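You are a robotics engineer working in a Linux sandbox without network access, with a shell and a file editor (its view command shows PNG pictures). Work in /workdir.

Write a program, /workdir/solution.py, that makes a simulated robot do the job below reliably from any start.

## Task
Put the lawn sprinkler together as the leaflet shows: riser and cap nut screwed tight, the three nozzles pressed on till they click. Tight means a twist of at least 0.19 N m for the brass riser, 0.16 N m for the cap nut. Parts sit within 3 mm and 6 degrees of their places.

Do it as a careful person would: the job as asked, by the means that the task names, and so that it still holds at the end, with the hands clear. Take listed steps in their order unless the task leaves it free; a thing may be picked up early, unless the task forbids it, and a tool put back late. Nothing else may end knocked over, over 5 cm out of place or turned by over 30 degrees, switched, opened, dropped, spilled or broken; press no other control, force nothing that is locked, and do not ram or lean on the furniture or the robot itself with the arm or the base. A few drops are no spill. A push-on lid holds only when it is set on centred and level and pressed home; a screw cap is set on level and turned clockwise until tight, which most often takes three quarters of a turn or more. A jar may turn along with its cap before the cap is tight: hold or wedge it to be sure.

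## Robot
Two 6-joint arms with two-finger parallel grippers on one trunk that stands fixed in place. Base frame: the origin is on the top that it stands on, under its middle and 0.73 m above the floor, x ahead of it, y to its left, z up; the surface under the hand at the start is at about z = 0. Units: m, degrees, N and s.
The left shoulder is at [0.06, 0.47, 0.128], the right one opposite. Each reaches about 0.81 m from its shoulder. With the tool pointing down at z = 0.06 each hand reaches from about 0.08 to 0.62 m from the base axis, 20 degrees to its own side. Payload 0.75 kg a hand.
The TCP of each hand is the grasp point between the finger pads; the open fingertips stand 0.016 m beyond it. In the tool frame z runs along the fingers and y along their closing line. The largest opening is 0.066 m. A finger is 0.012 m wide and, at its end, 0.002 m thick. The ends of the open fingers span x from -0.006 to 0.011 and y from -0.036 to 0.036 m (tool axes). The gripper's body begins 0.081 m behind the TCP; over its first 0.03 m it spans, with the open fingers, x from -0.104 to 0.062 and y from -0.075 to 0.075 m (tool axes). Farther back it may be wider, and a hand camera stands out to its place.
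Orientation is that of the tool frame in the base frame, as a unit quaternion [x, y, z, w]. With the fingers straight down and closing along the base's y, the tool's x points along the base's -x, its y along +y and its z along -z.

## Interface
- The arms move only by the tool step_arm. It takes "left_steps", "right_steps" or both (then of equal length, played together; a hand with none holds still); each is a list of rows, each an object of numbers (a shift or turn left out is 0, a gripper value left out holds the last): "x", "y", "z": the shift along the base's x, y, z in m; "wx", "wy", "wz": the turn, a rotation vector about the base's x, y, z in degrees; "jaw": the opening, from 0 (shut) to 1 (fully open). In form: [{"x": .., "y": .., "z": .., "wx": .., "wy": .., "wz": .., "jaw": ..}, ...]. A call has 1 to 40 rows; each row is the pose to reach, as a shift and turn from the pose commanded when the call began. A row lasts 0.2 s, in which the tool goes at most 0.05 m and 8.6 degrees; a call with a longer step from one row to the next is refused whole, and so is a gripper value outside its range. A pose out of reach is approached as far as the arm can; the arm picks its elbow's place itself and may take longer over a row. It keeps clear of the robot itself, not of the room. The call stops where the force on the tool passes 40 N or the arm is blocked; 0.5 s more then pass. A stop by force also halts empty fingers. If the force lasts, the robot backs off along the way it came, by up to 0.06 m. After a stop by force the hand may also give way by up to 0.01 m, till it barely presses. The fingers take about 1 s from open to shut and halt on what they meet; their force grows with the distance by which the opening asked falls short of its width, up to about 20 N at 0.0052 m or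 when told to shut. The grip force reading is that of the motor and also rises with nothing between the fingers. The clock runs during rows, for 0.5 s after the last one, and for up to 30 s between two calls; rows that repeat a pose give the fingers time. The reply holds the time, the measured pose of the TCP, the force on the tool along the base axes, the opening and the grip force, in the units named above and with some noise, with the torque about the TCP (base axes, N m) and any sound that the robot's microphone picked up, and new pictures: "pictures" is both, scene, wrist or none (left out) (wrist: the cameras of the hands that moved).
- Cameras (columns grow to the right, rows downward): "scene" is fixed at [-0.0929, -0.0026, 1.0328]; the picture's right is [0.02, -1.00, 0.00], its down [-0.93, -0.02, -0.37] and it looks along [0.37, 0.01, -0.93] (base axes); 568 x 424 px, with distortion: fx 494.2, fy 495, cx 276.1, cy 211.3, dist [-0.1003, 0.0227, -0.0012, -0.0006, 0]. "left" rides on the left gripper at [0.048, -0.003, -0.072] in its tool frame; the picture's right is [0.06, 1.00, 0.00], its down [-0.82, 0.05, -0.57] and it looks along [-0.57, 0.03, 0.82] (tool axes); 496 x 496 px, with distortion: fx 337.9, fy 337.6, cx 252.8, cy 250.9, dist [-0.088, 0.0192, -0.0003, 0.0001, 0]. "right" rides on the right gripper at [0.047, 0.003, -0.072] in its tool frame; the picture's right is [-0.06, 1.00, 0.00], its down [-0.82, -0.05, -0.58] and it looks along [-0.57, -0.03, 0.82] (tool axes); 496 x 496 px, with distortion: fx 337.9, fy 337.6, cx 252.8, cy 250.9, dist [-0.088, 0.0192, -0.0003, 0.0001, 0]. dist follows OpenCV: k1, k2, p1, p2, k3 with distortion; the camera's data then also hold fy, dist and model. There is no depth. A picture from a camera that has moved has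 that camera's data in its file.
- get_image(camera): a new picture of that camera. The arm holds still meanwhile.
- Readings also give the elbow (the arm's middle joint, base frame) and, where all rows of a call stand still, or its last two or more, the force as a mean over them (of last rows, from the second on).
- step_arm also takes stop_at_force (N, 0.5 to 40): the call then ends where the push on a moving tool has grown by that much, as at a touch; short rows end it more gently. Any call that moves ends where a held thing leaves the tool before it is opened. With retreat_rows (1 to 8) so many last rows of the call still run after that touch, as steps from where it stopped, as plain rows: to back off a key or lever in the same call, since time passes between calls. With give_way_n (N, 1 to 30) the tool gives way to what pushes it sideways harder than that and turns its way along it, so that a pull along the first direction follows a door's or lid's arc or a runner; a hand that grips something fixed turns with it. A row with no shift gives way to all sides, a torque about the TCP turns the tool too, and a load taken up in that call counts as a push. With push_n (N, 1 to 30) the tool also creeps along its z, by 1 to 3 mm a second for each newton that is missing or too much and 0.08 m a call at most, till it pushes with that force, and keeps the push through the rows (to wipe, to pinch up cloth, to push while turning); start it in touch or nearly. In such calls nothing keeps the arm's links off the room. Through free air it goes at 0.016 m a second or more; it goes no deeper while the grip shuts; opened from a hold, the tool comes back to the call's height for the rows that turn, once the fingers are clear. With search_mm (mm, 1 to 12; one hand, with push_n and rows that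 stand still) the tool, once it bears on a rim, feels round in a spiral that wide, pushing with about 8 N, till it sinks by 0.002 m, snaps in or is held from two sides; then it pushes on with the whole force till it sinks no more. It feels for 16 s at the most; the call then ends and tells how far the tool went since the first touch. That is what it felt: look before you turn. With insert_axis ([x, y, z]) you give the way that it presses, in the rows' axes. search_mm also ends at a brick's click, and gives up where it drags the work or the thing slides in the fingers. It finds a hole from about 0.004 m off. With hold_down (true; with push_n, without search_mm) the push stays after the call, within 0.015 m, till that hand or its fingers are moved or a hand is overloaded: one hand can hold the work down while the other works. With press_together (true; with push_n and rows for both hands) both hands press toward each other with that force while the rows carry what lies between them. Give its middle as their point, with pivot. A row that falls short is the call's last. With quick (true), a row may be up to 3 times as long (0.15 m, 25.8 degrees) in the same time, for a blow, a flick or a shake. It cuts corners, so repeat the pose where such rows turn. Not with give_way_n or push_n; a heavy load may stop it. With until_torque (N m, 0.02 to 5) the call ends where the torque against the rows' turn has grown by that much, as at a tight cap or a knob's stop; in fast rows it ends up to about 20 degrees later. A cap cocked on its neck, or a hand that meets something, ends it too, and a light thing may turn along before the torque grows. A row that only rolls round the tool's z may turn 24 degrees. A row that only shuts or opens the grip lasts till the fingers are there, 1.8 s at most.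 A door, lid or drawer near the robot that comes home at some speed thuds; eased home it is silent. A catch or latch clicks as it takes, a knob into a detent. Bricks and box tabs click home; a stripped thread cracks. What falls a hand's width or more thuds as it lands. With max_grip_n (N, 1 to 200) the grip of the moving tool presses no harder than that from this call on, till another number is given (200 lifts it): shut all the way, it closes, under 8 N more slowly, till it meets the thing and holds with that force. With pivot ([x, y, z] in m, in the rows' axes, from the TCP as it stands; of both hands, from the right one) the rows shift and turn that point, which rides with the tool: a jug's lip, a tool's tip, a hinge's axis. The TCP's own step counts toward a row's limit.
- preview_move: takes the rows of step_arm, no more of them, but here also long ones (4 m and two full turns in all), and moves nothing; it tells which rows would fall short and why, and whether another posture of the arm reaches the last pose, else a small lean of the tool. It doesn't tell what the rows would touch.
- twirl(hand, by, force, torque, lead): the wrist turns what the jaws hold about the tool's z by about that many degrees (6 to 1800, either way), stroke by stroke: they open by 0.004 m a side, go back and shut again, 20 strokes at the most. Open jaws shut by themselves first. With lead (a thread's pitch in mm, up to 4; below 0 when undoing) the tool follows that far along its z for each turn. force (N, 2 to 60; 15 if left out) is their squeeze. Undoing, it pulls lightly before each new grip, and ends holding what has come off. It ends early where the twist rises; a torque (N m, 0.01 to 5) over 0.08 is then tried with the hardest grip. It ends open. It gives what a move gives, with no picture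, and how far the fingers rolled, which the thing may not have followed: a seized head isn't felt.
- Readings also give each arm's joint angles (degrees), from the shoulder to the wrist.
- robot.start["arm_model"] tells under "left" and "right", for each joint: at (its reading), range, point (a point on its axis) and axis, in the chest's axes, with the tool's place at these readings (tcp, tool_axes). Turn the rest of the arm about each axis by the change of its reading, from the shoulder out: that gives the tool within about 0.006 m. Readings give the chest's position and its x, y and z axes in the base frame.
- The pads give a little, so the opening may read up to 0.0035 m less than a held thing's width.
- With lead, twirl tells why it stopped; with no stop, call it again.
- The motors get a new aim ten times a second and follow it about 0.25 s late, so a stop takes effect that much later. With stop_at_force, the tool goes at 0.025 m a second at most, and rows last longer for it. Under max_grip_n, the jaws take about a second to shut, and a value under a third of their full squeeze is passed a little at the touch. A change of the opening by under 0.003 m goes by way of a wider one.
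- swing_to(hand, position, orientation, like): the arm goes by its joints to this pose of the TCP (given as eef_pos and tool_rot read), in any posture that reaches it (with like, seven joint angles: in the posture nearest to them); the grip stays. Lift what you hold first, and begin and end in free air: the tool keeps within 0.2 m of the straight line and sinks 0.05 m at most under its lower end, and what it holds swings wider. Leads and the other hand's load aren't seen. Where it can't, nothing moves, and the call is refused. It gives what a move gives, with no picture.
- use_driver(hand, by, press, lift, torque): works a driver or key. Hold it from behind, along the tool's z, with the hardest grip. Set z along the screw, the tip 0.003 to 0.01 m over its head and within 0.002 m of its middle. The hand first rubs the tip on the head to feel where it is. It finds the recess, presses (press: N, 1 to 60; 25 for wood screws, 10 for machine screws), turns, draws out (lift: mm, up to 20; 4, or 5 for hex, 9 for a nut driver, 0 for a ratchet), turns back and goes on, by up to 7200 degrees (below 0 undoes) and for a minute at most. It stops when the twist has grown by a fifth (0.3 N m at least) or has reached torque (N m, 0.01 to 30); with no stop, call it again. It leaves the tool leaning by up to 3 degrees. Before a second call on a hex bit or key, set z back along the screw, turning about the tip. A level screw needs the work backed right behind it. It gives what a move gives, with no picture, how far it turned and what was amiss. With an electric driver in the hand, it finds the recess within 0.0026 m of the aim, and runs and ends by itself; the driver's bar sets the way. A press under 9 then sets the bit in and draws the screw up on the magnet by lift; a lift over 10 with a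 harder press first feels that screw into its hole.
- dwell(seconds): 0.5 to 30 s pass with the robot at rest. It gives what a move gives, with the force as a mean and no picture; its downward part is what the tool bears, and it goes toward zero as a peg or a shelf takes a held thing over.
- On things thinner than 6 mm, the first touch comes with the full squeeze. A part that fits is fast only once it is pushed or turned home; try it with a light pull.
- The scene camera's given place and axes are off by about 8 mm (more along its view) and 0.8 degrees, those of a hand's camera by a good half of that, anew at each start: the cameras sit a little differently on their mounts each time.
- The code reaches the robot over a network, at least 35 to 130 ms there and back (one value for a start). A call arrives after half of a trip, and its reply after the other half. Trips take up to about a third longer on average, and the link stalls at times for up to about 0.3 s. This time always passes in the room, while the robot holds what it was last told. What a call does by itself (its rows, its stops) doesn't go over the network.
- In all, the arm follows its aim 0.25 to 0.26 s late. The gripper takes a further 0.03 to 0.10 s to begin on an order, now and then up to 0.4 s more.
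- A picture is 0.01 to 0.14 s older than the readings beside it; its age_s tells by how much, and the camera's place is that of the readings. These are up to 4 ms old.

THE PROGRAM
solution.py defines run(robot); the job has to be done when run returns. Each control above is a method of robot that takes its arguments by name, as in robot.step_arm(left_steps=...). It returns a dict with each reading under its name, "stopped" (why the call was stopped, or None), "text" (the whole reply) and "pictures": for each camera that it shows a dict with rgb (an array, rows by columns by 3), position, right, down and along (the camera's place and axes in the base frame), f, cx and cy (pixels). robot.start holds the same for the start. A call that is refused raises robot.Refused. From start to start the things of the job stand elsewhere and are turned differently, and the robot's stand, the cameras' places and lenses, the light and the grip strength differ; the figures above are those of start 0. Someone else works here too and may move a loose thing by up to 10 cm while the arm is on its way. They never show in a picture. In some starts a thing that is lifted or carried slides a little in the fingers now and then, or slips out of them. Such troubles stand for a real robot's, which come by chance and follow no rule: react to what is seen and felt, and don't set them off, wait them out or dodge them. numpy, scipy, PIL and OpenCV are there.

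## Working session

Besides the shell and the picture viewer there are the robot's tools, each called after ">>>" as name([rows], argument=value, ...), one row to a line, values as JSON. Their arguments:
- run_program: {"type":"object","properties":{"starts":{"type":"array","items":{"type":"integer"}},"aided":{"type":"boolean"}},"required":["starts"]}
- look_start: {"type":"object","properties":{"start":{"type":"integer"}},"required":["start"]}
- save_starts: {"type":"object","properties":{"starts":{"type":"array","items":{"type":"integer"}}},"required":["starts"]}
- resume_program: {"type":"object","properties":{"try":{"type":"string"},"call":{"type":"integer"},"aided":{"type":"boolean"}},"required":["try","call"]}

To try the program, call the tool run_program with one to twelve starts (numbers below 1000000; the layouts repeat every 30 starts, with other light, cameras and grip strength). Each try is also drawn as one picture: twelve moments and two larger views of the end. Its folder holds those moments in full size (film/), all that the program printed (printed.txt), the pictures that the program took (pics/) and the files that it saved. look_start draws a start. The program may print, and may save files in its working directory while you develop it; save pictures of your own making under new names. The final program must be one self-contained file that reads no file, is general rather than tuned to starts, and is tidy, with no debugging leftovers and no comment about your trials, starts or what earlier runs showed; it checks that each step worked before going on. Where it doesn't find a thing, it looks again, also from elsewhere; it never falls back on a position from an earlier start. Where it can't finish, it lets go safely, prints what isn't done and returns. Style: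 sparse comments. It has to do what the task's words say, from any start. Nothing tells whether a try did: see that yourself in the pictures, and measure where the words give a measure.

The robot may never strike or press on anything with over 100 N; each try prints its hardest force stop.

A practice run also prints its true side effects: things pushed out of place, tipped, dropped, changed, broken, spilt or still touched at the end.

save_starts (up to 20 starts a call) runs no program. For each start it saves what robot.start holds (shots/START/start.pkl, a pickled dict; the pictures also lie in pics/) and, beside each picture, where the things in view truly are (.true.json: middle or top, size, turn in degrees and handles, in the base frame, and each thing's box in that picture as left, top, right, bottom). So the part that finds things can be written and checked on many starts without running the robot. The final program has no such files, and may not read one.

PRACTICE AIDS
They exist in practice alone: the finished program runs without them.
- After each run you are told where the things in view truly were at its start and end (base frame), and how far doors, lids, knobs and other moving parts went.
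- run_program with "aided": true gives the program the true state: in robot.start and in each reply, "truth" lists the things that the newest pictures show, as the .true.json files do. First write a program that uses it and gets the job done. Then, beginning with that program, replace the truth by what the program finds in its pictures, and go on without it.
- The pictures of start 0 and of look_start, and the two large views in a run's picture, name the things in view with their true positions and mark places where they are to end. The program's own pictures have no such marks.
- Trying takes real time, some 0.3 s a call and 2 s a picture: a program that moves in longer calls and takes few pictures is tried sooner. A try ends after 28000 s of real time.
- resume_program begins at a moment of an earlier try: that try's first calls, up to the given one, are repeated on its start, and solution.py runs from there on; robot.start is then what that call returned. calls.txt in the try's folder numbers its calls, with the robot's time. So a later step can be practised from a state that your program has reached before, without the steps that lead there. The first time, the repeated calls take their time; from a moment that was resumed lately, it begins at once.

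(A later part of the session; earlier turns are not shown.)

>>> run_program(starts=[331,333,334,335,338,339,341,343,344,349,350,353], aided=true)

```text
start 331: the program ran to its end; ended at 1002 s after 661 calls; force stops 0; side effects: none; picture: runs/026_start331/film.png
truly, at the start (base frame, m): grit screen middle [0.283, 0.175, 0.026], turned 50.0 degrees; bearing bush middle [0.236, 0.097, 0.018], turned 54.0 degrees; three-arm rotor middle [0.349, 0.32, 0.024], turned -34.0 degrees; brass riser middle [0.18, -0.142, 0.04], turned 33.0 degrees; cap nut middle [0.353, -0.276, 0.023], turned -68.0 degrees; arm nozzle middle [0.266, -0.235, 0.024], turned 160.0 degrees; arm nozzle middle [0.542, -0.223, 0.009], turned 87.0 degrees; arm nozzle middle [0.321, -0.17, 0.024], turned -30.0 degrees; sprinkler foot middle [0.384, 0.03, 0.034], turned -90.0 degrees; grey work board middle [0.365, 0.03, 0.006], turned -90.0 degrees; leaflet middle [0.615, 0.03, 0.133], turned -90.0 degrees
truly, at the end (base frame, m): bearing bush middle [0.363, 0.033, 0.08], turned 79.0 degrees; three-arm rotor middle [0.372, 0.022, 0.098], turned -103.0 degrees; brass riser middle [0.363, 0.033, 0.083], turned 46.0 degrees; cap nut middle [0.363, 0.033, 0.123], turned -45.0 degrees; arm nozzle middle [0.323, 0.102, 0.111], turned 158.0 degrees; arm nozzle middle [0.441, 0.032, 0.111], turned -99.0 degrees; arm nozzle middle [0.321, -0.036, 0.111], turned -15.0 degrees; blue t-shirt middle [0.333, -0.552, 0.048], its own corners (two of the hem, then the upper outer ends) [[0.427, -0.544, 0.008], [0.323, -0.571, 0.006], [0.414, -0.423, 0.016], [0.403, -0.612, 0.005]], the middle of its top edge [0.223, -0.52, 0.009], 12% lying open; washing basket middle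 [0.325, -0.53, 0.043], turned -90.0 degrees; hand cleaner tin middle [0.66, -0.51, 0.05], turned -90.0 degrees; grinding paste tin middle [0.63, -0.62, 0.024], turned -90.0 degrees
The sprinkler is assembled.
calls 662 real 947 cpu 45

start 333: the program ran to its end; ended at 970 s after 655 calls; force stops 0; side effects: none; picture: runs/026_start333/film.png
truly, at the start (base frame, m): grit screen middle [0.342, -0.335, 0.014], turned -83.0 degrees; bearing bush middle [0.387, -0.309, 0.018], turned -176.0 degrees; three-arm rotor middle [0.357, 0.341, 0.024], turned -99.0 degrees; brass riser middle [0.492, -0.419, 0.018], turned -8.0 degrees; cap nut middle [0.396, -0.22, 0.023], turned -97.0 degrees; arm nozzle middle [0.227, 0.044, 0.024], turned -129.0 degrees; arm nozzle middle [0.301, -0.106, 0.024], turned 51.0 degrees; arm nozzle middle [0.323, -0.185, 0.024], turned -80.0 degrees; sprinkler foot middle [0.384, 0.03, 0.034], turned -90.0 degrees; grey work board middle [0.365, 0.03, 0.006], turned -90.0 degrees; leaflet middle [0.625, 0.063, 0.133], turned -89.0 degrees; washing basket middle [0.325, -0.53, 0.043], turned -90.0 degrees
truly, at the end (base frame, m): bearing bush middle [0.364, 0.031, 0.08], turned -91.0 degrees; three-arm rotor middle [0.374, 0.02, 0.098], turned -103.0 degrees; brass riser middle [0.365, 0.031, 0.083], turned 67.0 degrees; cap nut middle [0.365, 0.031, 0.123], turned -105.0 degrees; arm nozzle middle [0.325, 0.1, 0.111], turned -117.0 degrees; arm nozzle middle [0.324, -0.038, 0.111], turned 69.0 degrees; arm nozzle middle [0.443, 0.03, 0.111], turned -80.0 degrees; blue t-shirt middle [0.333, -0.553, 0.048], its own corners (two of the hem, then the upper outer ends) [[0.427, -0.544, 0.008], [0.323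, -0.572, 0.006], [0.414, -0.424, 0.016], [0.402, -0.612, 0.005]], the middle of its top edge [0.223, -0.52, 0.009], 12% lying open; washing basket middle [0.325, -0.53, 0.043], turned -90.0 degrees; hand cleaner tin middle [0.66, -0.51, 0.05], turned -90.0 degrees; grinding paste tin middle [0.63, -0.62, 0.024], turned -90.0 degrees; grease tin middle [0.67, -0.39, 0.031], turned -90.0 degrees
truly, parts that move: white mailer left outer wall turns from 90 (shut) to 0 (open) degrees: -0 at the start, -0 to -0 on the way, -0 at the end; white mailer right outer wall turns from 90 (shut) to 0 (open) degrees: -0 at the start, -0 to -0 on the way, -0 at the end; white mailer left inner wall turns from 90 (shut) to 0 (open) degrees: -0 at the start, -0 to -0 on the way, -0 at the end; white mailer left front ear turns from 90 (shut) to 0 (open) degrees: -0 at the start, -0 to -0 on the way, -0 at the end
The sprinkler is assembled.
calls 656 real 960 cpu 33

start 334: the program ran to its end; ended at 878 s after 425 calls; force stops 9, the hardest at 40 N; side effects: none; picture: runs/026_start334/film.png
truly, at the start (base frame, m): grit screen middle [0.275, -0.241, 0.014], turned 142.0 degrees; bearing bush middle [0.452, -0.229, 0.013], turned 148.0 degrees; three-arm rotor middle [0.4, 0.436, 0.024], turned -52.0 degrees; brass riser middle [0.381, -0.03, 0.052], turned -56.0 degrees; cap nut middle [0.23, 0.05, 0.023], turned 3.0 degrees; arm nozzle middle [0.258, -0.131, 0.024], turned -8.0 degrees; arm nozzle middle [0.305, -0.102, 0.024], turned 21.0 degrees; arm nozzle middle [0.213, -0.211, 0.012], turned -156.0 degrees; sprinkler foot middle [0.384, 0.13, 0.034], turned -90.0 degrees; grey work board middle [0.365, 0.13, 0.006], turned -90.0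 degrees; leaflet middle [0.625, 0.113, 0.133], turned -88.0 degrees; washing basket middle [0.325, -0.43, 0.043], turned -90.0 degrees; blue t-shirt middle [0.333, -0.453, 0.048], its own corners (two of the hem, then the upper outer ends) [[0.427, -0.444, 0.008], [0.323, -0.472, 0.006], [0.414, -0.324, 0.016], [0.402, -0.512, 0.005]], the middle of its top edge [0.223, -0.42, 0.009], 12% lying open; grease tin middle [0.67, -0.29, 0.031], turned -90.0 degrees
truly, at the end (base frame, m): grit screen middle [0.275, -0.241, 0.014], turned 142.0 degrees; bearing bush middle [0.452, -0.229, 0.013], turned 148.0 degrees; three-arm rotor middle [0.4, 0.436, 0.024], turned -52.0 degrees; brass riser middle [0.381, -0.03, 0.052], turned -56.0 degrees; arm nozzle middle [0.305, -0.102, 0.024], turned 21.0 degrees; arm nozzle middle [0.213, -0.211, 0.012], turned -156.0 degrees; blue t-shirt middle [0.333, -0.453, 0.048], its own corners (two of the hem, then the upper outer ends) [[0.427, -0.444, 0.008], [0.323, -0.472, 0.006], [0.414, -0.324, 0.016], [0.402, -0.512, 0.005]], the middle of its top edge [0.223, -0.42, 0.009], 12% lying open; washing basket middle [0.325, -0.43, 0.043], turned -90.0 degrees; grinding paste tin middle [0.63, -0.52, 0.024], turned -90.0 degrees; sprinkler foot middle [0.384, 0.13, 0.034], turned -90.0 degrees; hand cleaner tin middle [0.66, -0.41, 0.05], turned -90.0 degrees; grey work board middle [0.365, 0.13, 0.006], turned -90.0 degrees
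Setback with the grit screen: the arm was stopped in row 5 (right hand): the force on the tool passed its limit at 40 N (the readings are from after the stop); the commanded pose is now the measured one
Setback with the grit screen: the arm was stopped in row 5 (right hand): the force on the tool passed its limit at 40 N (the readings are from after the stop); the commanded pose is now the measured one
Setback with the grit screen: the arm was stopped in row 5 (right hand): the force on the tool passed its limit at 40 N (the readings are from after the stop); the commanded pose is now the measured one
Setback with the grit screen: the arm was stopped in row 5 (right hand): the force on the tool passed its limit at 40 N (the readings are from after the stop); the commanded pose is now the measured one
Setback with the grit screen: the arm was stopped in row 7 (right hand): the force on the tool passed its limit at 40 N (the readings are from after the stop); the commanded pose is now the measured one
Setback with the grit screen: the arm was stopped in row 5 (right hand): the force on the tool passed its limit at 40 N (the readings are from after the stop); the commanded pose is now the measured one
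Setback with the grit screen: the arm was stopped in row 5 (right hand): the force on the tool passed its limit at 40 N (the readings are from after the stop); the commanded pose is now the measured one
Setback with the grit screen: the arm was stopped in row 5 (right hand): the force on the tool passed its limit at 40 N (the readings are from after the stop); the commanded pose is now the measured one
Setback with the grit screen: the arm was stopped in row 5 (right hand): the force on the tool passed its limit at 40 N (the readings are from after the stop); the commanded pose is now the measured one
Stopped: the grit screen could not be fitted
Not fitted: grit screen, brass riser, bearing bush, rotor, cap nut, nozzle, nozzle, nozzle
calls 426 real 551 cpu 24

start 335: the program ran to its end; ended at 936 s after 687 calls; force stops 0; side effects: none; picture: runs/026_start335/film.png
truly, at the start (base frame, m): grit screen middle [0.24, 0.109, 0.026], turned 60.0 degrees; bearing bush middle [0.377, -0.294, 0.018], turned -26.0 degrees; three-arm rotor middle [0.383, 0.321, 0.024], turned -5.0 degrees; brass riser middle [0.186, -0.167, 0.04], turned -50.0 degrees; cap nut middle [0.411, -0.143, 0.023], turned 23.0 degrees; arm nozzle middle [0.339, -0.243, 0.024], turned -33.0 degrees; arm nozzle middle [0.175, -0.333, 0.009], turned -75.0 degrees; arm nozzle middle [0.484, -0.191, 0.024], turned 36.0 degrees; sprinkler foot middle [0.384, 0.03, 0.034], turned -90.0 degrees; grey work board middle [0.365, 0.03, 0.006], turned -90.0 degrees; leaflet middle [0.615, 0.03, 0.133], turned -90.0 degrees
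truly, at the end (base frame, m): three-arm rotor middle [0.367, 0.047, 0.098], turned 12.0 degrees; brass riser middle [0.362, 0.033, 0.083], turned -21.0 degrees; cap nut middle [0.362, 0.033, 0.123], turned 15.0 degrees; arm nozzle middle [0.315, -0.031, 0.111], turned -21.0 degrees; arm nozzle middle [0.441, 0.026, 0.111], turned 132.0 degrees; arm nozzle middle [0.328, 0.106, 0.111], turned 87.0 degrees; blue t-shirt middle [0.333, -0.552, 0.048], its own corners (two of the hem, then the upper outer ends) [[0.427, -0.544, 0.008], [0.323, -0.571, 0.006], [0.414, -0.423, 0.016], [0.403, -0.612, 0.005]], the middle of its top edge [0.223, -0.52, 0.009], 12% lying open; washing basket middle [0.325, -0.53, 0.043], turned -90.0 degrees; hand cleaner tin middle [0.66, -0.51, 0.05], turned -90.0 degrees; grinding paste tin middle [0.63, -0.62, 0.024], turned -90.0 degrees
Setback with the nozzle: the nozzle could not be lined up
The sprinkler is assembled.
calls 688 real 877 cpu 34

start 338: the program ran to its end; ended at 691 s after 363 calls; force stops 9, the hardest at 40 N; side effects: none; picture: runs/026_start338/film.png
truly, at the start (base frame, m): grit screen middle [0.386, -0.154, 0.026], turned 61.0 degrees; bearing bush middle [0.444, -0.161, 0.018], turned 102.0 degrees; three-arm rotor middle [0.28, 0.377, 0.024], turned -162.0 degrees; brass riser middle [0.196, -0.126, 0.045], turned 112.0 degrees; cap nut middle [0.315, -0.242, 0.011], turned -53.0 degrees; arm nozzle middle [0.444, -0.234, 0.012], turned -117.0 degrees; arm nozzle middle [0.261, -0.241, 0.012], turned -129.0 degrees; arm nozzle middle [0.208, -0.034, 0.012], turned -163.0 degrees; sprinkler foot middle [0.384, 0.13, 0.034], turned -90.0 degrees; grey work board middle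 [0.365, 0.13, 0.006], turned -90.0 degrees; washing basket middle [0.325, -0.43, 0.043], turned -90.0 degrees; blue t-shirt middle [0.333, -0.452, 0.048], its own corners (two of the hem, then the upper outer ends) [[0.427, -0.444, 0.008], [0.323, -0.471, 0.006], [0.414, -0.323, 0.016], [0.402, -0.512, 0.005]], the middle of its top edge [0.223, -0.42, 0.009], 12% lying open; leaflet middle [0.629, 0.09, 0.133], turned -91.0 degrees; grease tin middle [0.67, -0.29, 0.031], turned -90.0 degrees; hand cleaner tin middle [0.66, -0.41, 0.05], turned -90.0 degrees
truly, at the end (base frame, m): grit screen middle [0.386, -0.154, 0.026], turned 61.0 degrees; bearing bush middle [0.444, -0.161, 0.018], turned 102.0 degrees; three-arm rotor middle [0.28, 0.377, 0.024], turned -162.0 degrees; brass riser middle [0.196, -0.126, 0.045], turned 112.0 degrees; cap nut middle [0.315, -0.242, 0.011], turned -53.0 degrees; arm nozzle middle [0.444, -0.234, 0.012], turned -117.0 degrees; arm nozzle middle [0.261, -0.241, 0.012], turned -129.0 degrees; arm nozzle middle [0.208, -0.034, 0.012], turned -163.0 degrees; blue t-shirt middle [0.333, -0.452, 0.048], its own corners (two of the hem, then the upper outer ends) [[0.427, -0.444, 0.008], [0.323, -0.471, 0.006], [0.414, -0.323, 0.016], [0.402, -0.512, 0.005]], the middle of its top edge [0.223, -0.42, 0.009], 12% lying open; washing basket middle [0.325, -0.43, 0.043], turned -90.0 degrees; grinding paste tin middle [0.63, -0.52, 0.024], turned -90.0 degrees; hand cleaner tin middle [0.66, -0.41, 0.05], turned -90.0 degrees; sprinkler foot middle [0.384, 0.13, 0.034], turned -90.0 degrees; grey work board middle [0.365, 0.13, 0.006], turned -90.0 degrees
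Setback with the grit screen: the arm was stopped in row 6 (right hand): the force on the tool passed its limit at 40 N (the readings are from after the stop); the commanded pose is now the measured one
Setback with the grit screen: the arm was stopped in row 6 (right hand): the force on the tool passed its limit at 40 N (the readings are from after the stop); the commanded pose is now the measured one
Setback with the grit screen: the arm was stopped in row 5 (right hand): the force on the tool passed its limit at 40 N (the readings are from after the stop); the commanded pose is now the measured one
Setback with the grit screen: the arm was stopped in row 6 (right hand): the force on the tool passed its limit at 40 N (the readings are from after the stop); the commanded pose is now the measured one
Setback with the grit screen: the arm was stopped in row 5 (right hand): the force on the tool passed its limit at 40 N (the readings are from after the stop); the commanded pose is now the measured one
Setback with the grit screen: the arm was stopped in row 6 (right hand): the force on the tool passed its limit at 40 N (the readings are from after the stop); the commanded pose is now the measured one
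Setback with the grit screen: the arm was stopped in row 5 (right hand): the force on the tool passed its limit at 40 N (the readings are from after the stop); the commanded pose is now the measured one
Setback with the grit screen: the arm was stopped in row 5 (right hand): the force on the tool passed its limit at 40 N (the readings are from after the stop); the commanded pose is now the measured one
Setback with the grit screen: the arm was stopped in row 5 (right hand): the force on the tool passed its limit at 40 N (the readings are from after the stop); the commanded pose is now the measured one
Stopped: the grit screen could not be fitted
Not fitted: grit screen, brass riser, bearing bush, rotor, cap nut, nozzle, nozzle, nozzle
calls 364 real 442 cpu 12

start 339: the program ran to its end; ended at 283 s after 157 calls; force stops 0; side effects: none; picture: runs/026_start339/film.png
truly, at the start (base frame, m): grit screen middle [0.198, 0.043, 0.014], turned 102.0 degrees; bearing bush middle [0.555, -0.195, 0.006], turned 41.0 degrees; three-arm rotor middle [0.288, 0.39, 0.024], turned -151.0 degrees; brass riser middle [0.376, -0.032, 0.052], turned 10.0 degrees; cap nut middle [0.502, -0.133, 0.023], turned 151.0 degrees; arm nozzle middle [0.429, -0.022, 0.024], turned 170.0 degrees; arm nozzle middle [0.207, -0.019, 0.012], turned -7.0 degrees; arm nozzle middle [0.326, -0.101, 0.024], turned -66.0 degrees; sprinkler foot middle [0.384, 0.13, 0.034], turned -90.0 degrees; grey work board middle [0.365, 0.13, 0.006], turned -90.0 degrees; leaflet middle [0.63, 0.135, 0.133], turned -89.0 degrees; washing basket middle [0.325, -0.43, 0.043], turned -90.0 degrees; blue t-shirt middle [0.333, -0.453, 0.048], its own corners (two of the hem, then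 the upper outer ends) [[0.427, -0.444, 0.008], [0.323, -0.472, 0.006], [0.414, -0.324, 0.016], [0.402, -0.512, 0.005]], the middle of its top edge [0.223, -0.42, 0.009], 12% lying open; grease tin middle [0.67, -0.29, 0.031], turned -90.0 degrees
truly, at the end (base frame, m): grit screen middle [0.198, 0.043, 0.014], turned 102.0 degrees; bearing bush middle [0.555, -0.195, 0.006], turned 41.0 degrees; three-arm rotor middle [0.288, 0.39, 0.024], turned -151.0 degrees; brass riser middle [0.376, -0.032, 0.052], turned 10.0 degrees; cap nut middle [0.502, -0.133, 0.023], turned 151.0 degrees; arm nozzle middle [0.429, -0.022, 0.024], turned 170.0 degrees; arm nozzle middle [0.207, -0.019, 0.012], turned -7.0 degrees; arm nozzle middle [0.326, -0.101, 0.024], turned -66.0 degrees; blue t-shirt middle [0.333, -0.453, 0.048], its own corners (two of the hem, then the upper outer ends) [[0.427, -0.444, 0.008], [0.323, -0.472, 0.006], [0.414, -0.324, 0.016], [0.402, -0.512, 0.005]], the middle of its top edge [0.223, -0.42, 0.009], 12% lying open; washing basket middle [0.325, -0.43, 0.043], turned -90.0 degrees; sprinkler foot middle [0.384, 0.13, 0.034], turned -90.0 degrees; grey work board middle [0.365, 0.13, 0.006], turned -90.0 degrees; grinding paste tin middle [0.63, -0.52, 0.024], turned -90.0 degrees
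Setback with the grit screen: the arm was stopped in row 7 (right hand): the arm was blocked; the commanded pose is now the measured one
Setback with the grit screen: the arm was stopped in row 8 (right hand): the arm was blocked (upper arm on something outside); the commanded pose is now the measured one
Setback with the grit screen: the arm was stopped in row 7 (right hand): the arm was blocked; the commanded pose is now the measured one
Setback with the grit screen: the arm was stopped in row 8 (right hand): the arm was blocked; the commanded pose is now the measured one
Setback with the grit screen: the arm was stopped in row 8 (right hand): the arm was blocked; the commanded pose is now the measured one
Setback with the grit screen: the arm was stopped in row 7 (right hand): the arm was blocked; the commanded pose is now the measured one
Setback with the grit screen: the arm was stopped in row 7 (right hand): the arm was blocked (upper arm on something outside); the commanded pose is now the measured one
Setback with the grit screen: the arm was stopped in row 8 (right hand): the arm was blocked; the commanded pose is now the measured one
Setback with the grit screen: the arm was stopped in row 7 (right hand): the arm was blocked (upper arm on something outside); the commanded pose is now the measured one
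Stopped: the grit screen could not be fitted
Not fitted: grit screen, brass riser, bearing bush, rotor, cap nut, nozzle, nozzle, nozzle
calls 158 real 188 cpu 5

start 341: the program ran to its end; ended at 820 s after 576 calls; force stops 0; side effects: none; picture: runs/026_start341/film.png
truly, at the start (base frame, m): grit screen middle [0.185, -0.226, 0.014], turned 128.0 degrees; bearing bush middle [0.312, -0.255, 0.018], turned -152.0 degrees; three-arm rotor middle [0.352, 0.287, 0.024], turned -36.0 degrees; brass riser middle [0.374, -0.331, 0.052], turned 85.0 degrees; cap nut middle [0.278, -0.385, 0.011], turned -21.0 degrees; arm nozzle middle [0.231, -0.101, 0.024], turned 24.0 degrees; arm nozzle middle [0.56, -0.356, 0.009], turned -131.0 degrees; arm nozzle middle [0.415, -0.398, 0.012], turned -23.0 degrees; sprinkler foot middle [0.384, -0.02, 0.034], turned -90.0 degrees; grey work board middle [0.365, -0.02, 0.006], turned -90.0 degrees; blue t-shirt middle [0.333, -0.602, 0.048], its own corners (two of the hem, then the upper outer ends) [[0.427, -0.594, 0.008], [0.323, -0.621, 0.006], [0.414, -0.473, 0.016], [0.403, -0.662, 0.005]], the middle of its top edge [0.223, -0.57, 0.009], 12% lying open; washing basket middle [0.325, -0.58, 0.043], turned -90.0 degrees; leaflet middle [0.626, -0.033, 0.133], turned -91.0 degrees; hand cleaner tin middle [0.66, -0.56, 0.05], turned -90.0 degrees; grease tin middle [0.67, -0.44, 0.031], turned -90.0 degrees
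truly, at the end (base frame, m): bearing bush middle [0.364, -0.021, 0.08], turned 130.0 degrees; three-arm rotor middle [0.373, -0.033, 0.098], turned -105.0 degrees; brass riser middle [0.363, -0.021, 0.083], turned 141.0 degrees; cap nut middle [0.363, -0.021, 0.123], turned 81.0 degrees; arm nozzle middle [0.321, -0.089, 0.111], turned 26.0 degrees; arm nozzle middle [0.443, -0.025, 0.111], turned 46.0 degrees; arm nozzle middle [0.326, 0.049, 0.111], turned 134.0 degrees; blue t-shirt middle [0.333, -0.602, 0.048], its own corners (two of the hem, then the upper outer ends) [[0.427, -0.594, 0.008], [0.323, -0.621, 0.006], [0.414, -0.473, 0.016], [0.403, -0.662, 0.005]], the middle of its top edge [0.223, -0.57, 0.009], 12% lying open; washing basket middle [0.325, -0.58, 0.043], turned -90.0 degrees; blue tray middle [0.295, 0.79, 0.018], turned -90.0 degrees; hand cleaner tin middle [0.66, -0.56, 0.05], turned -90.0 degrees; grease tin middle [0.67, -0.44, 0.031], turned -90.0 degrees
The sprinkler is assembled.
calls 577 real 767 cpu 25

start 343: the program ran to its end; ended at 941 s after 652 calls; force stops 0; side effects: none; picture: runs/026_start343/film.png
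truly, at the start (base frame, m): grit screen middle [0.208, -0.219, 0.014], turned -148.0 degrees; bearing bush middle [0.385, -0.322, 0.018], turned -90.0 degrees; three-arm rotor middle [0.306, 0.18, 0.024], turned -34.0 degrees; brass riser middle [0.126, -0.048, 0.018], turned -167.0 degrees; cap nut middle [0.471, -0.3, 0.023], turned 7.0 degrees; arm nozzle middle [0.412, -0.245, 0.024], turned 103.0 degrees; arm nozzle middle [0.469, -0.223, 0.024], turned -61.0 degrees; arm nozzle middle [0.471, -0.38, 0.012], turned 115.0 degrees; sprinkler foot middle [0.384, -0.02, 0.034], turned -90.0 degrees; grey work board middle [0.365, -0.02, 0.006], turned -90.0 degrees; leaflet middle [0.623, 0.05, 0.133], turned -91.0 degrees
truly, at the end (base frame, m): bearing bush middle [0.364, -0.022, 0.08], turned -49.0 degrees; three-arm rotor middle [0.368, -0.008, 0.098], turned 17.0 degrees; brass riser middle [0.364, -0.023, 0.083], turned 53.0 degrees; cap nut middle [0.364, -0.023, 0.123], turned 125.0 degrees; arm nozzle middle [0.322, -0.091, 0.111], turned 132.0 degrees; arm nozzle middle [0.324, 0.047, 0.111], turned -41.0 degrees; arm nozzle middle [0.442, -0.024, 0.111], turned 25.0 degrees; blue t-shirt middle [0.333, -0.602, 0.048], its own corners (two of the hem, then the upper outer ends) [[0.427, -0.594, 0.008], [0.323, -0.621, 0.006], [0.414, -0.473, 0.016], [0.403, -0.662, 0.005]], the middle of its top edge [0.223, -0.57, 0.009], 12% lying open; washing basket middle [0.325, -0.58, 0.043], turned -90.0 degrees; blue tray middle [0.295, 0.79, 0.018], turned -90.0 degrees; hand cleaner tin middle [0.66, -0.56, 0.05], turned -90.0 degrees; grease tin middle [0.67, -0.44, 0.031], turned -90.0 degrees
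truly, parts that move: white mailer left back ear turns from 90 (shut) to 0 (open) degrees: 0 at the start, 0 to 0 on the way, 0 at the end; white mailer left inner wall turns from 90 (shut) to 0 (open) degrees: -0 at the start, -0 to -0 on the way, -0 at the end; white mailer left front ear turns from 90 (shut) to 0 (open) degrees: -0 at the start, -0 to -0 on the way, -0 at the end; white mailer left outer wall turns from 90 (shut) to 0 (open) degrees: -0 at the start, -0 to -0 on the way, -0 at the end; white mailer front wall turns from 90 (shut) to 0 (open) degrees: 0 at the start, 0 to 0 on the way, 0 at the end; white mailer back wall turns from 90 (shut) to 0 (open) degrees: -0 at the start, -0 to -0 on the way, -0 at the end
The sprinkler is assembled.
calls 653 real 913 cpu 48

start 344: the program ran to its end; ended at 674 s after 341 calls; force stops 9, the hardest at 42 N; side effects: none; picture: runs/026_start344/film.png
truly, at the start (base frame, m): grit screen middle [0.383, -0.243, 0.014], turned 64.0 degrees; bearing bush middle [0.192, -0.239, 0.006], turned -74.0 degrees; three-arm rotor middle [0.37, 0.422, 0.024], turned -78.0 degrees; brass riser middle [0.294, -0.198, 0.052], turned -113.0 degrees; cap nut middle [0.436, -0.127, 0.023], turned 52.0 degrees; arm nozzle middle [0.182, -0.096, 0.012], turned 128.0 degrees; arm nozzle middle [0.386, -0.009, 0.024], turned 165.0 degrees; arm nozzle middle [0.21, 0.054, 0.012], turned 53.0 degrees; sprinkler foot middle [0.384, 0.13, 0.034], turned -90.0 degrees; grey work board middle [0.365, 0.13, 0.006], turned -90.0 degrees; leaflet middle [0.615, 0.13, 0.133], turned -90.0 degrees; washing basket middle [0.325, -0.43, 0.043], turned -90.0 degrees; blue t-shirt middle [0.333, -0.452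, 0.048], its own corners (two of the hem, then the upper outer ends) [[0.427, -0.444, 0.008], [0.323, -0.471, 0.006], [0.414, -0.323, 0.016], [0.402, -0.512, 0.005]], the middle of its top edge [0.223, -0.42, 0.009], 12% lying open; grease tin middle [0.67, -0.29, 0.031], turned -90.0 degrees
truly, at the end (base frame, m): grit screen middle [0.383, -0.243, 0.014], turned 64.0 degrees; bearing bush middle [0.192, -0.239, 0.006], turned -74.0 degrees; three-arm rotor middle [0.37, 0.422, 0.024], turned -78.0 degrees; brass riser middle [0.294, -0.198, 0.052], turned -113.0 degrees; cap nut middle [0.436, -0.127, 0.023], turned 52.0 degrees; arm nozzle middle [0.182, -0.096, 0.012], turned 128.0 degrees; arm nozzle middle [0.386, -0.009, 0.024], turned 165.0 degrees; arm nozzle middle [0.21, 0.054, 0.012], turned 53.0 degrees; blue t-shirt middle [0.333, -0.452, 0.048], its own corners (two of the hem, then the upper outer ends) [[0.427, -0.444, 0.008], [0.323, -0.471, 0.006], [0.414, -0.323, 0.016], [0.402, -0.512, 0.005]], the middle of its top edge [0.223, -0.42, 0.009], 12% lying open; washing basket middle [0.325, -0.43, 0.043], turned -90.0 degrees; grinding paste tin middle [0.63, -0.52, 0.024], turned -90.0 degrees; sprinkler foot middle [0.384, 0.13, 0.034], turned -90.0 degrees; hand cleaner tin middle [0.66, -0.41, 0.05], turned -90.0 degrees; grey work board middle [0.365, 0.13, 0.006], turned -90.0 degrees
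Setback with the grit screen: the arm was stopped in row 4 (right hand): the force on the tool passed its limit at 40 N (the readings are from after the stop); the commanded pose is now the measured one
Setback with the grit screen: the arm was stopped in row 4 (right hand): the force on the tool passed its limit at 40 N (the readings are from after the stop); the commanded pose is now the measured one
Setback with the grit screen: the arm was stopped in row 7 (right hand): the force on the tool passed its limit at 40 N (the readings are from after the stop); the commanded pose is now the measured one
Setback with the grit screen: the arm was stopped in row 4 (right hand): the force on the tool passed its limit at 42 N (the readings are from after the stop); the commanded pose is now the measured one
Setback with the grit screen: the arm was stopped in row 4 (right hand): the force on the tool passed its limit at 40 N (the readings are from after the stop); the commanded pose is now the measured one
Setback with the grit screen: the arm was stopped in row 7 (right hand): the force on the tool passed its limit at 40 N (the readings are from after the stop); the commanded pose is now the measured one
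Setback with the grit screen: the arm was stopped in row 4 (right hand): the force on the tool passed its limit at 40 N (the readings are from after the stop); the commanded pose is now the measured one
Setback with the grit screen: the arm was stopped in row 6 (right hand): the force on the tool passed its limit at 40 N (the readings are from after the stop); the commanded pose is now the measured one
Setback with the grit screen: the arm was stopped in row 4 (right hand): the force on the tool passed its limit at 40 N (the readings are from after the stop); the commanded pose is now the measured one
Stopped: the grit screen could not be fitted
Not fitted: grit screen, brass riser, bearing bush, rotor, cap nut, nozzle, nozzle, nozzle
calls 342 real 429 cpu 18

start 349: the program ran to its end; ended at 1024 s after 703 calls; force stops 0; side effects: none; picture: runs/026_start349/film.png
truly, at the start (base frame, m): grit screen middle [0.44, -0.29, 0.014], turned -180.0 degrees; bearing bush middle [0.289, -0.1, 0.018], turned -109.0 degrees; three-arm rotor middle [0.316, 0.373, 0.024], turned -82.0 degrees; brass riser middle [0.194, -0.128, 0.045], turned 162.0 degrees; cap nut middle [0.44, -0.079, 0.023], turned 118.0 degrees; arm nozzle middle [0.414, -0.179, 0.024], turned -112.0 degrees; arm nozzle middle [0.362, -0.207, 0.024], turned 111.0 degrees; arm nozzle middle [0.539, -0.155, 0.012], turned 75.0 degrees; sprinkler foot middle [0.384, 0.08, 0.034], turned -90.0 degrees; grey work board middle [0.365, 0.08, 0.006], turned -90.0 degrees; leaflet middle [0.615, 0.08, 0.133], turned -90.0 degrees; washing basket middle [0.325, -0.48, 0.043], turned -90.0 degrees; blue t-shirt middle [0.333, -0.503, 0.048], its own corners (two of the hem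, then the upper outer ends) [[0.427, -0.494, 0.008], [0.323, -0.522, 0.006], [0.414, -0.374, 0.016], [0.402, -0.562, 0.005]], the middle of its top edge [0.223, -0.47, 0.009], 12% lying open; grease tin middle [0.67, -0.34, 0.031], turned -90.0 degrees; hand cleaner tin middle [0.66, -0.46, 0.05], turned -90.0 degrees
truly, at the end (base frame, m): bearing bush middle [0.365, 0.079, 0.08], turned -80.0 degrees; three-arm rotor middle [0.375, 0.069, 0.098], turned -101.0 degrees; brass riser middle [0.365, 0.08, 0.083], turned -110.0 degrees; cap nut middle [0.365, 0.08, 0.123], turned 137.0 degrees; arm nozzle middle [0.326, 0.01, 0.111], turned -86.0 degrees; arm nozzle middle [0.323, 0.148, 0.111], turned 103.0 degrees; arm nozzle middle [0.444, 0.081, 0.111], turned 21.0 degrees; blue t-shirt middle [0.333, -0.503, 0.048], its own corners (two of the hem, then the upper outer ends) [[0.427, -0.494, 0.008], [0.323, -0.522, 0.006], [0.414, -0.374, 0.016], [0.402, -0.562, 0.005]], the middle of its top edge [0.223, -0.47, 0.009], 12% lying open; washing basket middle [0.325, -0.48, 0.043], turned -90.0 degrees; hand cleaner tin middle [0.66, -0.46, 0.05], turned -90.0 degrees; grinding paste tin middle [0.63, -0.57, 0.024], turned -90.0 degrees
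Setback with the rotor: the rotor is not in the fingers
Setback with the nozzle: a spigot is not where it was
The sprinkler is assembled.
calls 704 real 969 cpu 42

start 350: the program ran to its end; ended at 825 s after 407 calls; force stops 9, the hardest at 40 N; side effects: none; picture: runs/026_start350/film.png
truly, at the start (base frame, m): grit screen middle [0.518, -0.135, 0.014], turned -54.0 degrees; bearing bush middle [0.474, -0.204, 0.018], turned 119.0 degrees; three-arm rotor middle [0.353, 0.331, 0.024], turned -38.0 degrees; brass riser middle [0.366, -0.041, 0.052], turned -175.0 degrees; cap nut middle [0.249, 0.047, 0.023], turned -81.0 degrees; arm nozzle middle [0.19, -0.076, 0.012], turned -53.0 degrees; arm nozzle middle [0.204, -0.204, 0.012], turned -95.0 degrees; arm nozzle middle [0.335, -0.256, 0.009], turned 18.0 degrees; sprinkler foot middle [0.384, 0.13, 0.034], turned -90.0 degrees; grey work board middle [0.365, 0.13, 0.006], turned -90.0 degrees; leaflet middle [0.618, 0.135, 0.133], turned -90.0 degrees; washing basket middle [0.325, -0.43, 0.043], turned -90.0 degrees; blue t-shirt middle [0.333, -0.452, 0.048], its own corners (two of the hem, then the upper outer ends) [[0.427, -0.444, 0.008], [0.323, -0.471, 0.006], [0.414, -0.323, 0.016], [0.402, -0.512, 0.005]], the middle of its top edge [0.223, -0.42, 0.009], 12% lying open; grease tin middle [0.67, -0.29, 0.031], turned -90.0 degrees
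truly, at the end (base frame, m): grit screen middle [0.518, -0.135, 0.014], turned -54.0 degrees; bearing bush middle [0.474, -0.204, 0.018], turned 119.0 degrees; three-arm rotor middle [0.353, 0.331, 0.024], turned -38.0 degrees; brass riser middle [0.366, -0.041, 0.052], turned -175.0 degrees; cap nut middle [0.249, 0.047, 0.023], turned -81.0 degrees; arm nozzle middle [0.19, -0.076, 0.012], turned -53.0 degrees; arm nozzle middle [0.204, -0.204, 0.012], turned -95.0 degrees; arm nozzle middle [0.335, -0.256, 0.009], turned 18.0 degrees; blue t-shirt middle [0.333, -0.452, 0.048], its own corners (two of the hem, then the upper outer ends) [[0.427, -0.444, 0.008], [0.323, -0.471, 0.006], [0.414, -0.323, 0.016], [0.402, -0.512, 0.005]], the middle of its top edge [0.223, -0.42, 0.009], 12% lying open; washing basket middle [0.325, -0.43, 0.043], turned -90.0 degrees; grinding paste tin middle [0.63, -0.52, 0.024], turned -90.0 degrees; sprinkler foot middle [0.384, 0.13, 0.034], turned -90.0 degrees; hand cleaner tin middle [0.66, -0.41, 0.05], turned -90.0 degrees; grey work board middle [0.365, 0.13, 0.006], turned -90.0 degrees
Setback with the grit screen: the arm was stopped in row 5 (right hand): the force on the tool passed its limit at 40 N (the readings are from after the stop); the commanded pose is now the measured one
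Setback with the grit screen: the arm was stopped in row 5 (right hand): the force on the tool passed its limit at 40 N (the readings are from after the stop); the commanded pose is now the measured one
Setback with the grit screen: the arm was stopped in row 5 (right hand): the force on the tool passed its limit at 40 N (the readings are from after the stop); the commanded pose is now the measured one
Setback with the grit screen: the arm was stopped in row 5 (right hand): the force on the tool passed its limit at 40 N (the readings are from after the stop); the commanded pose is now the measured one
Setback with the grit screen: the arm was stopped in row 5 (right hand): the force on the tool passed its limit at 40 N (the readings are from after the stop); the commanded pose is now the measured one
Setback with the grit screen: the arm was stopped in row 5 (right hand): the force on the tool passed its limit at 40 N (the readings are from after the stop); the commanded pose is now the measured one
Setback with the grit screen: the arm was stopped in row 5 (right hand): the force on the tool passed its limit at 40 N (the readings are from after the stop); the commanded pose is now the measured one
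Setback with the grit screen: the arm was stopped in row 5 (right hand): the force on the tool passed its limit at 40 N (the readings are from after the stop); the commanded pose is now the measured one
Setback with the grit screen: the arm was stopped in row 5 (right hand): the force on the tool passed its limit at 40 N (the readings are from after the stop); the commanded pose is now the measured one
Stopped: the grit screen could not be fitted
Not fitted: grit screen, brass riser, bearing bush, rotor, cap nut, nozzle, nozzle, nozzle
calls 408 real 514 cpu 19

start 353: the program ran to its end; ended at 1003 s after 664 calls; force stops 0; side effects: none; picture: runs/026_start353/film.png
truly, at the start (base frame, m): grit screen middle [0.245, -0.057, 0.026], turned 142.0 degrees; bearing bush middle [0.112, -0.101, 0.006], turned 139.0 degrees; three-arm rotor middle [0.275, 0.244, 0.024], turned 162.0 degrees; brass riser middle [0.323, -0.159, 0.052], turned -66.0 degrees; cap nut middle [0.486, -0.387, 0.015], turned 162.0 degrees; arm nozzle middle [0.261, -0.2, 0.024], turned -142.0 degrees; arm nozzle middle [0.306, -0.305, 0.024], turned -171.0 degrees; arm nozzle middle [0.187, -0.1, 0.009], turned 104.0 degrees; sprinkler foot middle [0.384, 0.03, 0.034], turned -90.0 degrees; grey work board middle [0.365, 0.03, 0.006], turned -90.0 degrees; leaflet middle [0.627, 0.062, 0.133], turned -89.0 degrees; washing basket middle [0.325, -0.53, 0.043], turned -90.0 degrees; blue t-shirt middle [0.333, -0.552, 0.048], its own corners (two of the hem, then the upper outer ends) [[0.427, -0.544, 0.008], [0.323, -0.571, 0.006], [0.414, -0.423, 0.016], [0.403, -0.612, 0.005]], the middle of its top edge [0.223, -0.52, 0.009], 12% lying open; grease tin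 middle [0.67, -0.39, 0.031], turned -90.0 degrees
truly, at the end (base frame, m): bearing bush middle [0.364, 0.032, 0.08], turned 164.0 degrees; three-arm rotor middle [0.35, 0.028, 0.098], turned 139.0 degrees; brass riser middle [0.364, 0.032, 0.083], turned -53.0 degrees; cap nut middle [0.364, 0.032, 0.123], turned 127.0 degrees; arm nozzle middle [0.444, 0.033, 0.111], turned -160.0 degrees; arm nozzle middle [0.325, -0.038, 0.111], turned -145.0 degrees; arm nozzle middle [0.323, 0.1, 0.111], turned -29.0 degrees; blue t-shirt middle [0.333, -0.552, 0.048], its own corners (two of the hem, then the upper outer ends) [[0.427, -0.544, 0.008], [0.323, -0.571, 0.006], [0.414, -0.423, 0.016], [0.403, -0.612, 0.005]], the middle of its top edge [0.223, -0.52, 0.009], 12% lying open; washing basket middle [0.325, -0.53, 0.043], turned -90.0 degrees; hand cleaner tin middle [0.66, -0.51, 0.05], turned -90.0 degrees; grinding paste tin middle [0.63, -0.62, 0.024], turned -90.0 degrees
The sprinkler is assembled.
calls 665 real 948 cpu 63
```

```bash
cd /workdir; ls; ls runs | tail -15; wc -l src/*; grep -v "step left\| cal " runs/026_start334/out.txt | head -60
```

```text
__pycache__
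dev
exp1.py
exp2.py
exp3.py
exp4.py
pics
runs
shots
solution.py
src
start0
tools
view
025_start0
025_start7
025_start9
026_start331
026_start333
026_start334
026_start335
026_start338
026_start339
026_start341
026_start343
026_start344
026_start349
026_start350
026_start353
  124 src/10_geometry.py
  102 src/20_shapes.py
  278 src/30_vision.py
  228 src/40_arm.py
  144 src/50_bench.py
  143 src/60_hands.py
  163 src/70_survey.py
  154 src/75_plan.py
  340 src/80_job.py
 1676 total
[13 25s] calibrated [358.53 124.27  12.  ] 1.094 [-0.   -0.07  0.1  -2.45  0.23  0.84  3.25  0.78  3.51 -0.39  0.01  0.02 -0.    0.   -0.  ]
[22 46s] calibrated [366.12 130.92  12.  ] 1.0744 [ 1.04  0.06  0.35 -1.74 -2.38 -1.51  3.76  2.37 -2.61 -0.31  0.44  0.24 -0.13 -0.07  0.66]
[32 66s] examined nozzle share 1.63 pos [ 261.37 -131.97   11.86] tilt 0.0 moved  TRUE [0.258, -0.131] 0.012 t0 y-8
[36 74s] examined nozzle share 1.74 pos [ 308.08 -102.32   11.65] tilt 0.0 moved  TRUE [0.305, -0.102] 0.012 t0 y21
[40 83s] examined brass riser share 1.75 pos [383.07 -29.06  11.39] tilt 0.1 moved  TRUE [0.381, -0.03] 0.012 t0 y-56
[44 93s] examined cap nut share 1.57 pos [231.51  49.3   11.34] tilt 0.0 moved  TRUE [0.23, 0.05] 0.012 t0 y3
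[57 123s] examined rotor share 1.59 pos [383.92 436.28  11.95] tilt 0.1 moved  TRUE [0.4, 0.436] 0.012 t0 y-52
[61 131s] examined bearing bush share 0.14 pos [514.73 292.95  12.02] tilt 0.0 moved  TRUE [0.452, -0.229] -0.003 t37 y148
[73 155s]    text: stops so far: 1, the hardest at 40 N | stopped in row 5 (right hand): the force on the tool passed its limit at 40 N (the readings are from after the stop); the commanded pose is now the measured one
[73 155s] SETBACK grit screen the arm was stopped in row 5 (right hand): the force on the tool passed its limit at 40 N (the readings are from after the stop); the commanded pose is now the measured one
[74 156s]    text: stops so far: 1, the hardest at 40 N
[75 157s]    text: stops so far: 1, the hardest at 40 N
[76 158s]    text: stops so far: 1, the hardest at 40 N
[77 160s]    text: stops so far: 1, the hardest at 40 N
[78 160s]    text: stops so far: 1, the hardest at 40 N
[79 164s]    text: stops so far: 1, the hardest at 40 N
[80 166s]    text: stops so far: 1, the hardest at 40 N
[81 167s] foot foot share 0.96 pos [365.85 130.98  11.98] tilt 0.0 moved [-0.28  0.06 -0.02 -0.02  0.03 -0.  ] TRUE [0.384, 0.13] 0.012 t0 y-90
[81 167s] perch grit screen share 0.22 pos [365.5  131.01  40.84] tilt 0.2 moved [-0.35  0.03  2.86 -0.02 -0.2  -0.  ] TRUE [0.275, -0.241] 0.0 t0 y142
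[81 167s] coloured 0.0
[82 170s]    text: stops so far: 1, the hardest at 40 N
[83 172s]    text: stops so far: 1, the hardest at 40 N
[85 175s]    text: stops so far: 1, the hardest at 40 N
[87 179s]    text: stops so far: 1, the hardest at 40 N
[89 183s]    text: stops so far: 1, the hardest at 40 N
[91 188s]    text: stops so far: 1, the hardest at 40 N
[92 189s] examined nozzle share 1.57 pos [ 217.33 -212.65   -0.2 ] tilt 0.0 moved  TRUE [0.213, -0.211] 0.0 t0 y-156
[93 194s]    text: stops so far: 1, the hardest at 40 N
[94 197s]    text: stops so far: 1, the hardest at 40 N
[96 200s]    text: stops so far: 1, the hardest at 40 N
[98 202s]    text: stops so far: 1, the hardest at 40 N
[100 205s]    text: stops so far: 1, the hardest at 40 N
[102 212s]    text: stops so far: 1, the hardest at 40 N
[104 218s]    text: stops so far: 1, the hardest at 40 N
[105 218s] examined bearing bush share 0.11 pos [641.93 247.08  -0.02] tilt 0.0 moved  TRUE [0.452, -0.229] -0.003 t37 y148
[106 224s]    text: stops so far: 1, the hardest at 40 N
[107 229s]    text: stops so far: 1, the hardest at 40 N
[109 232s]    text: stops so far: 1, the hardest at 40 N
[111 235s]    text: stops so far: 1, the hardest at 40 N
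[113 238s]    text: stops so far: 1, the hardest at 40 N
[115 243s]    text: stops so far: 1, the hardest at 40 N
[117 245s]    text: stops so far: 2, the hardest at 40 N | stopped in row 5 (right hand): the force on the tool passed its limit at 40 N (the readings are from after the stop); the commanded pose is now the measured one
[117 245s] SETBACK grit screen the arm was stopped in row 5 (right hand): the force on the tool passed its limit at 40 N (the readings are from after the stop); the commanded pose is now the measured one
[118 246s]    text: stops so far: 2, the hardest at 40 N
[119 247s]    text: stops so far: 2, the hardest at 40 N
[120 248s]    text: stops so far: 2, the hardest at 40 N
[121 249s]    text: stops so far: 2, the hardest at 40 N
[122 250s]    text: stops so far: 2, the hardest at 40 N
[123 254s]    text: stops so far: 2, the hardest at 40 N
[124 258s]    text: stops so far: 2, the hardest at 40 N
[125 259s] foot foot share 0.96 pos [366.39 131.13  12.14] tilt 0.1 moved [ 0.55  0.15  0.17  0.04 -0.04  0.  ] TRUE [0.384, 0.13] 0.012 t0 y-90
[125 259s] perch grit screen share 0.28 pos [366.1  131.18  54.18] tilt 0.1 moved [-0.29  0.05 16.03 -0.07 -0.05  0.  ] TRUE [0.275, -0.241] 0.0 t0 y142
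[125 259s] coloured 0.0
[126 264s]    text: stops so far: 2, the hardest at 40 N
[127 267s]    text: stops so far: 2, the hardest at 40 N
[129 270s]    text: stops so far: 2, the hardest at 40 N
[131 273s]    text: stops so far: 2, the hardest at 40 N
[133 277s]    text: stops so far: 2, the hardest at 40 N
[134 279s]    text: stops so far: 2, the hardest at 40 N
[136 282s]    text: stops so far: 2, the hardest at 40 N
```

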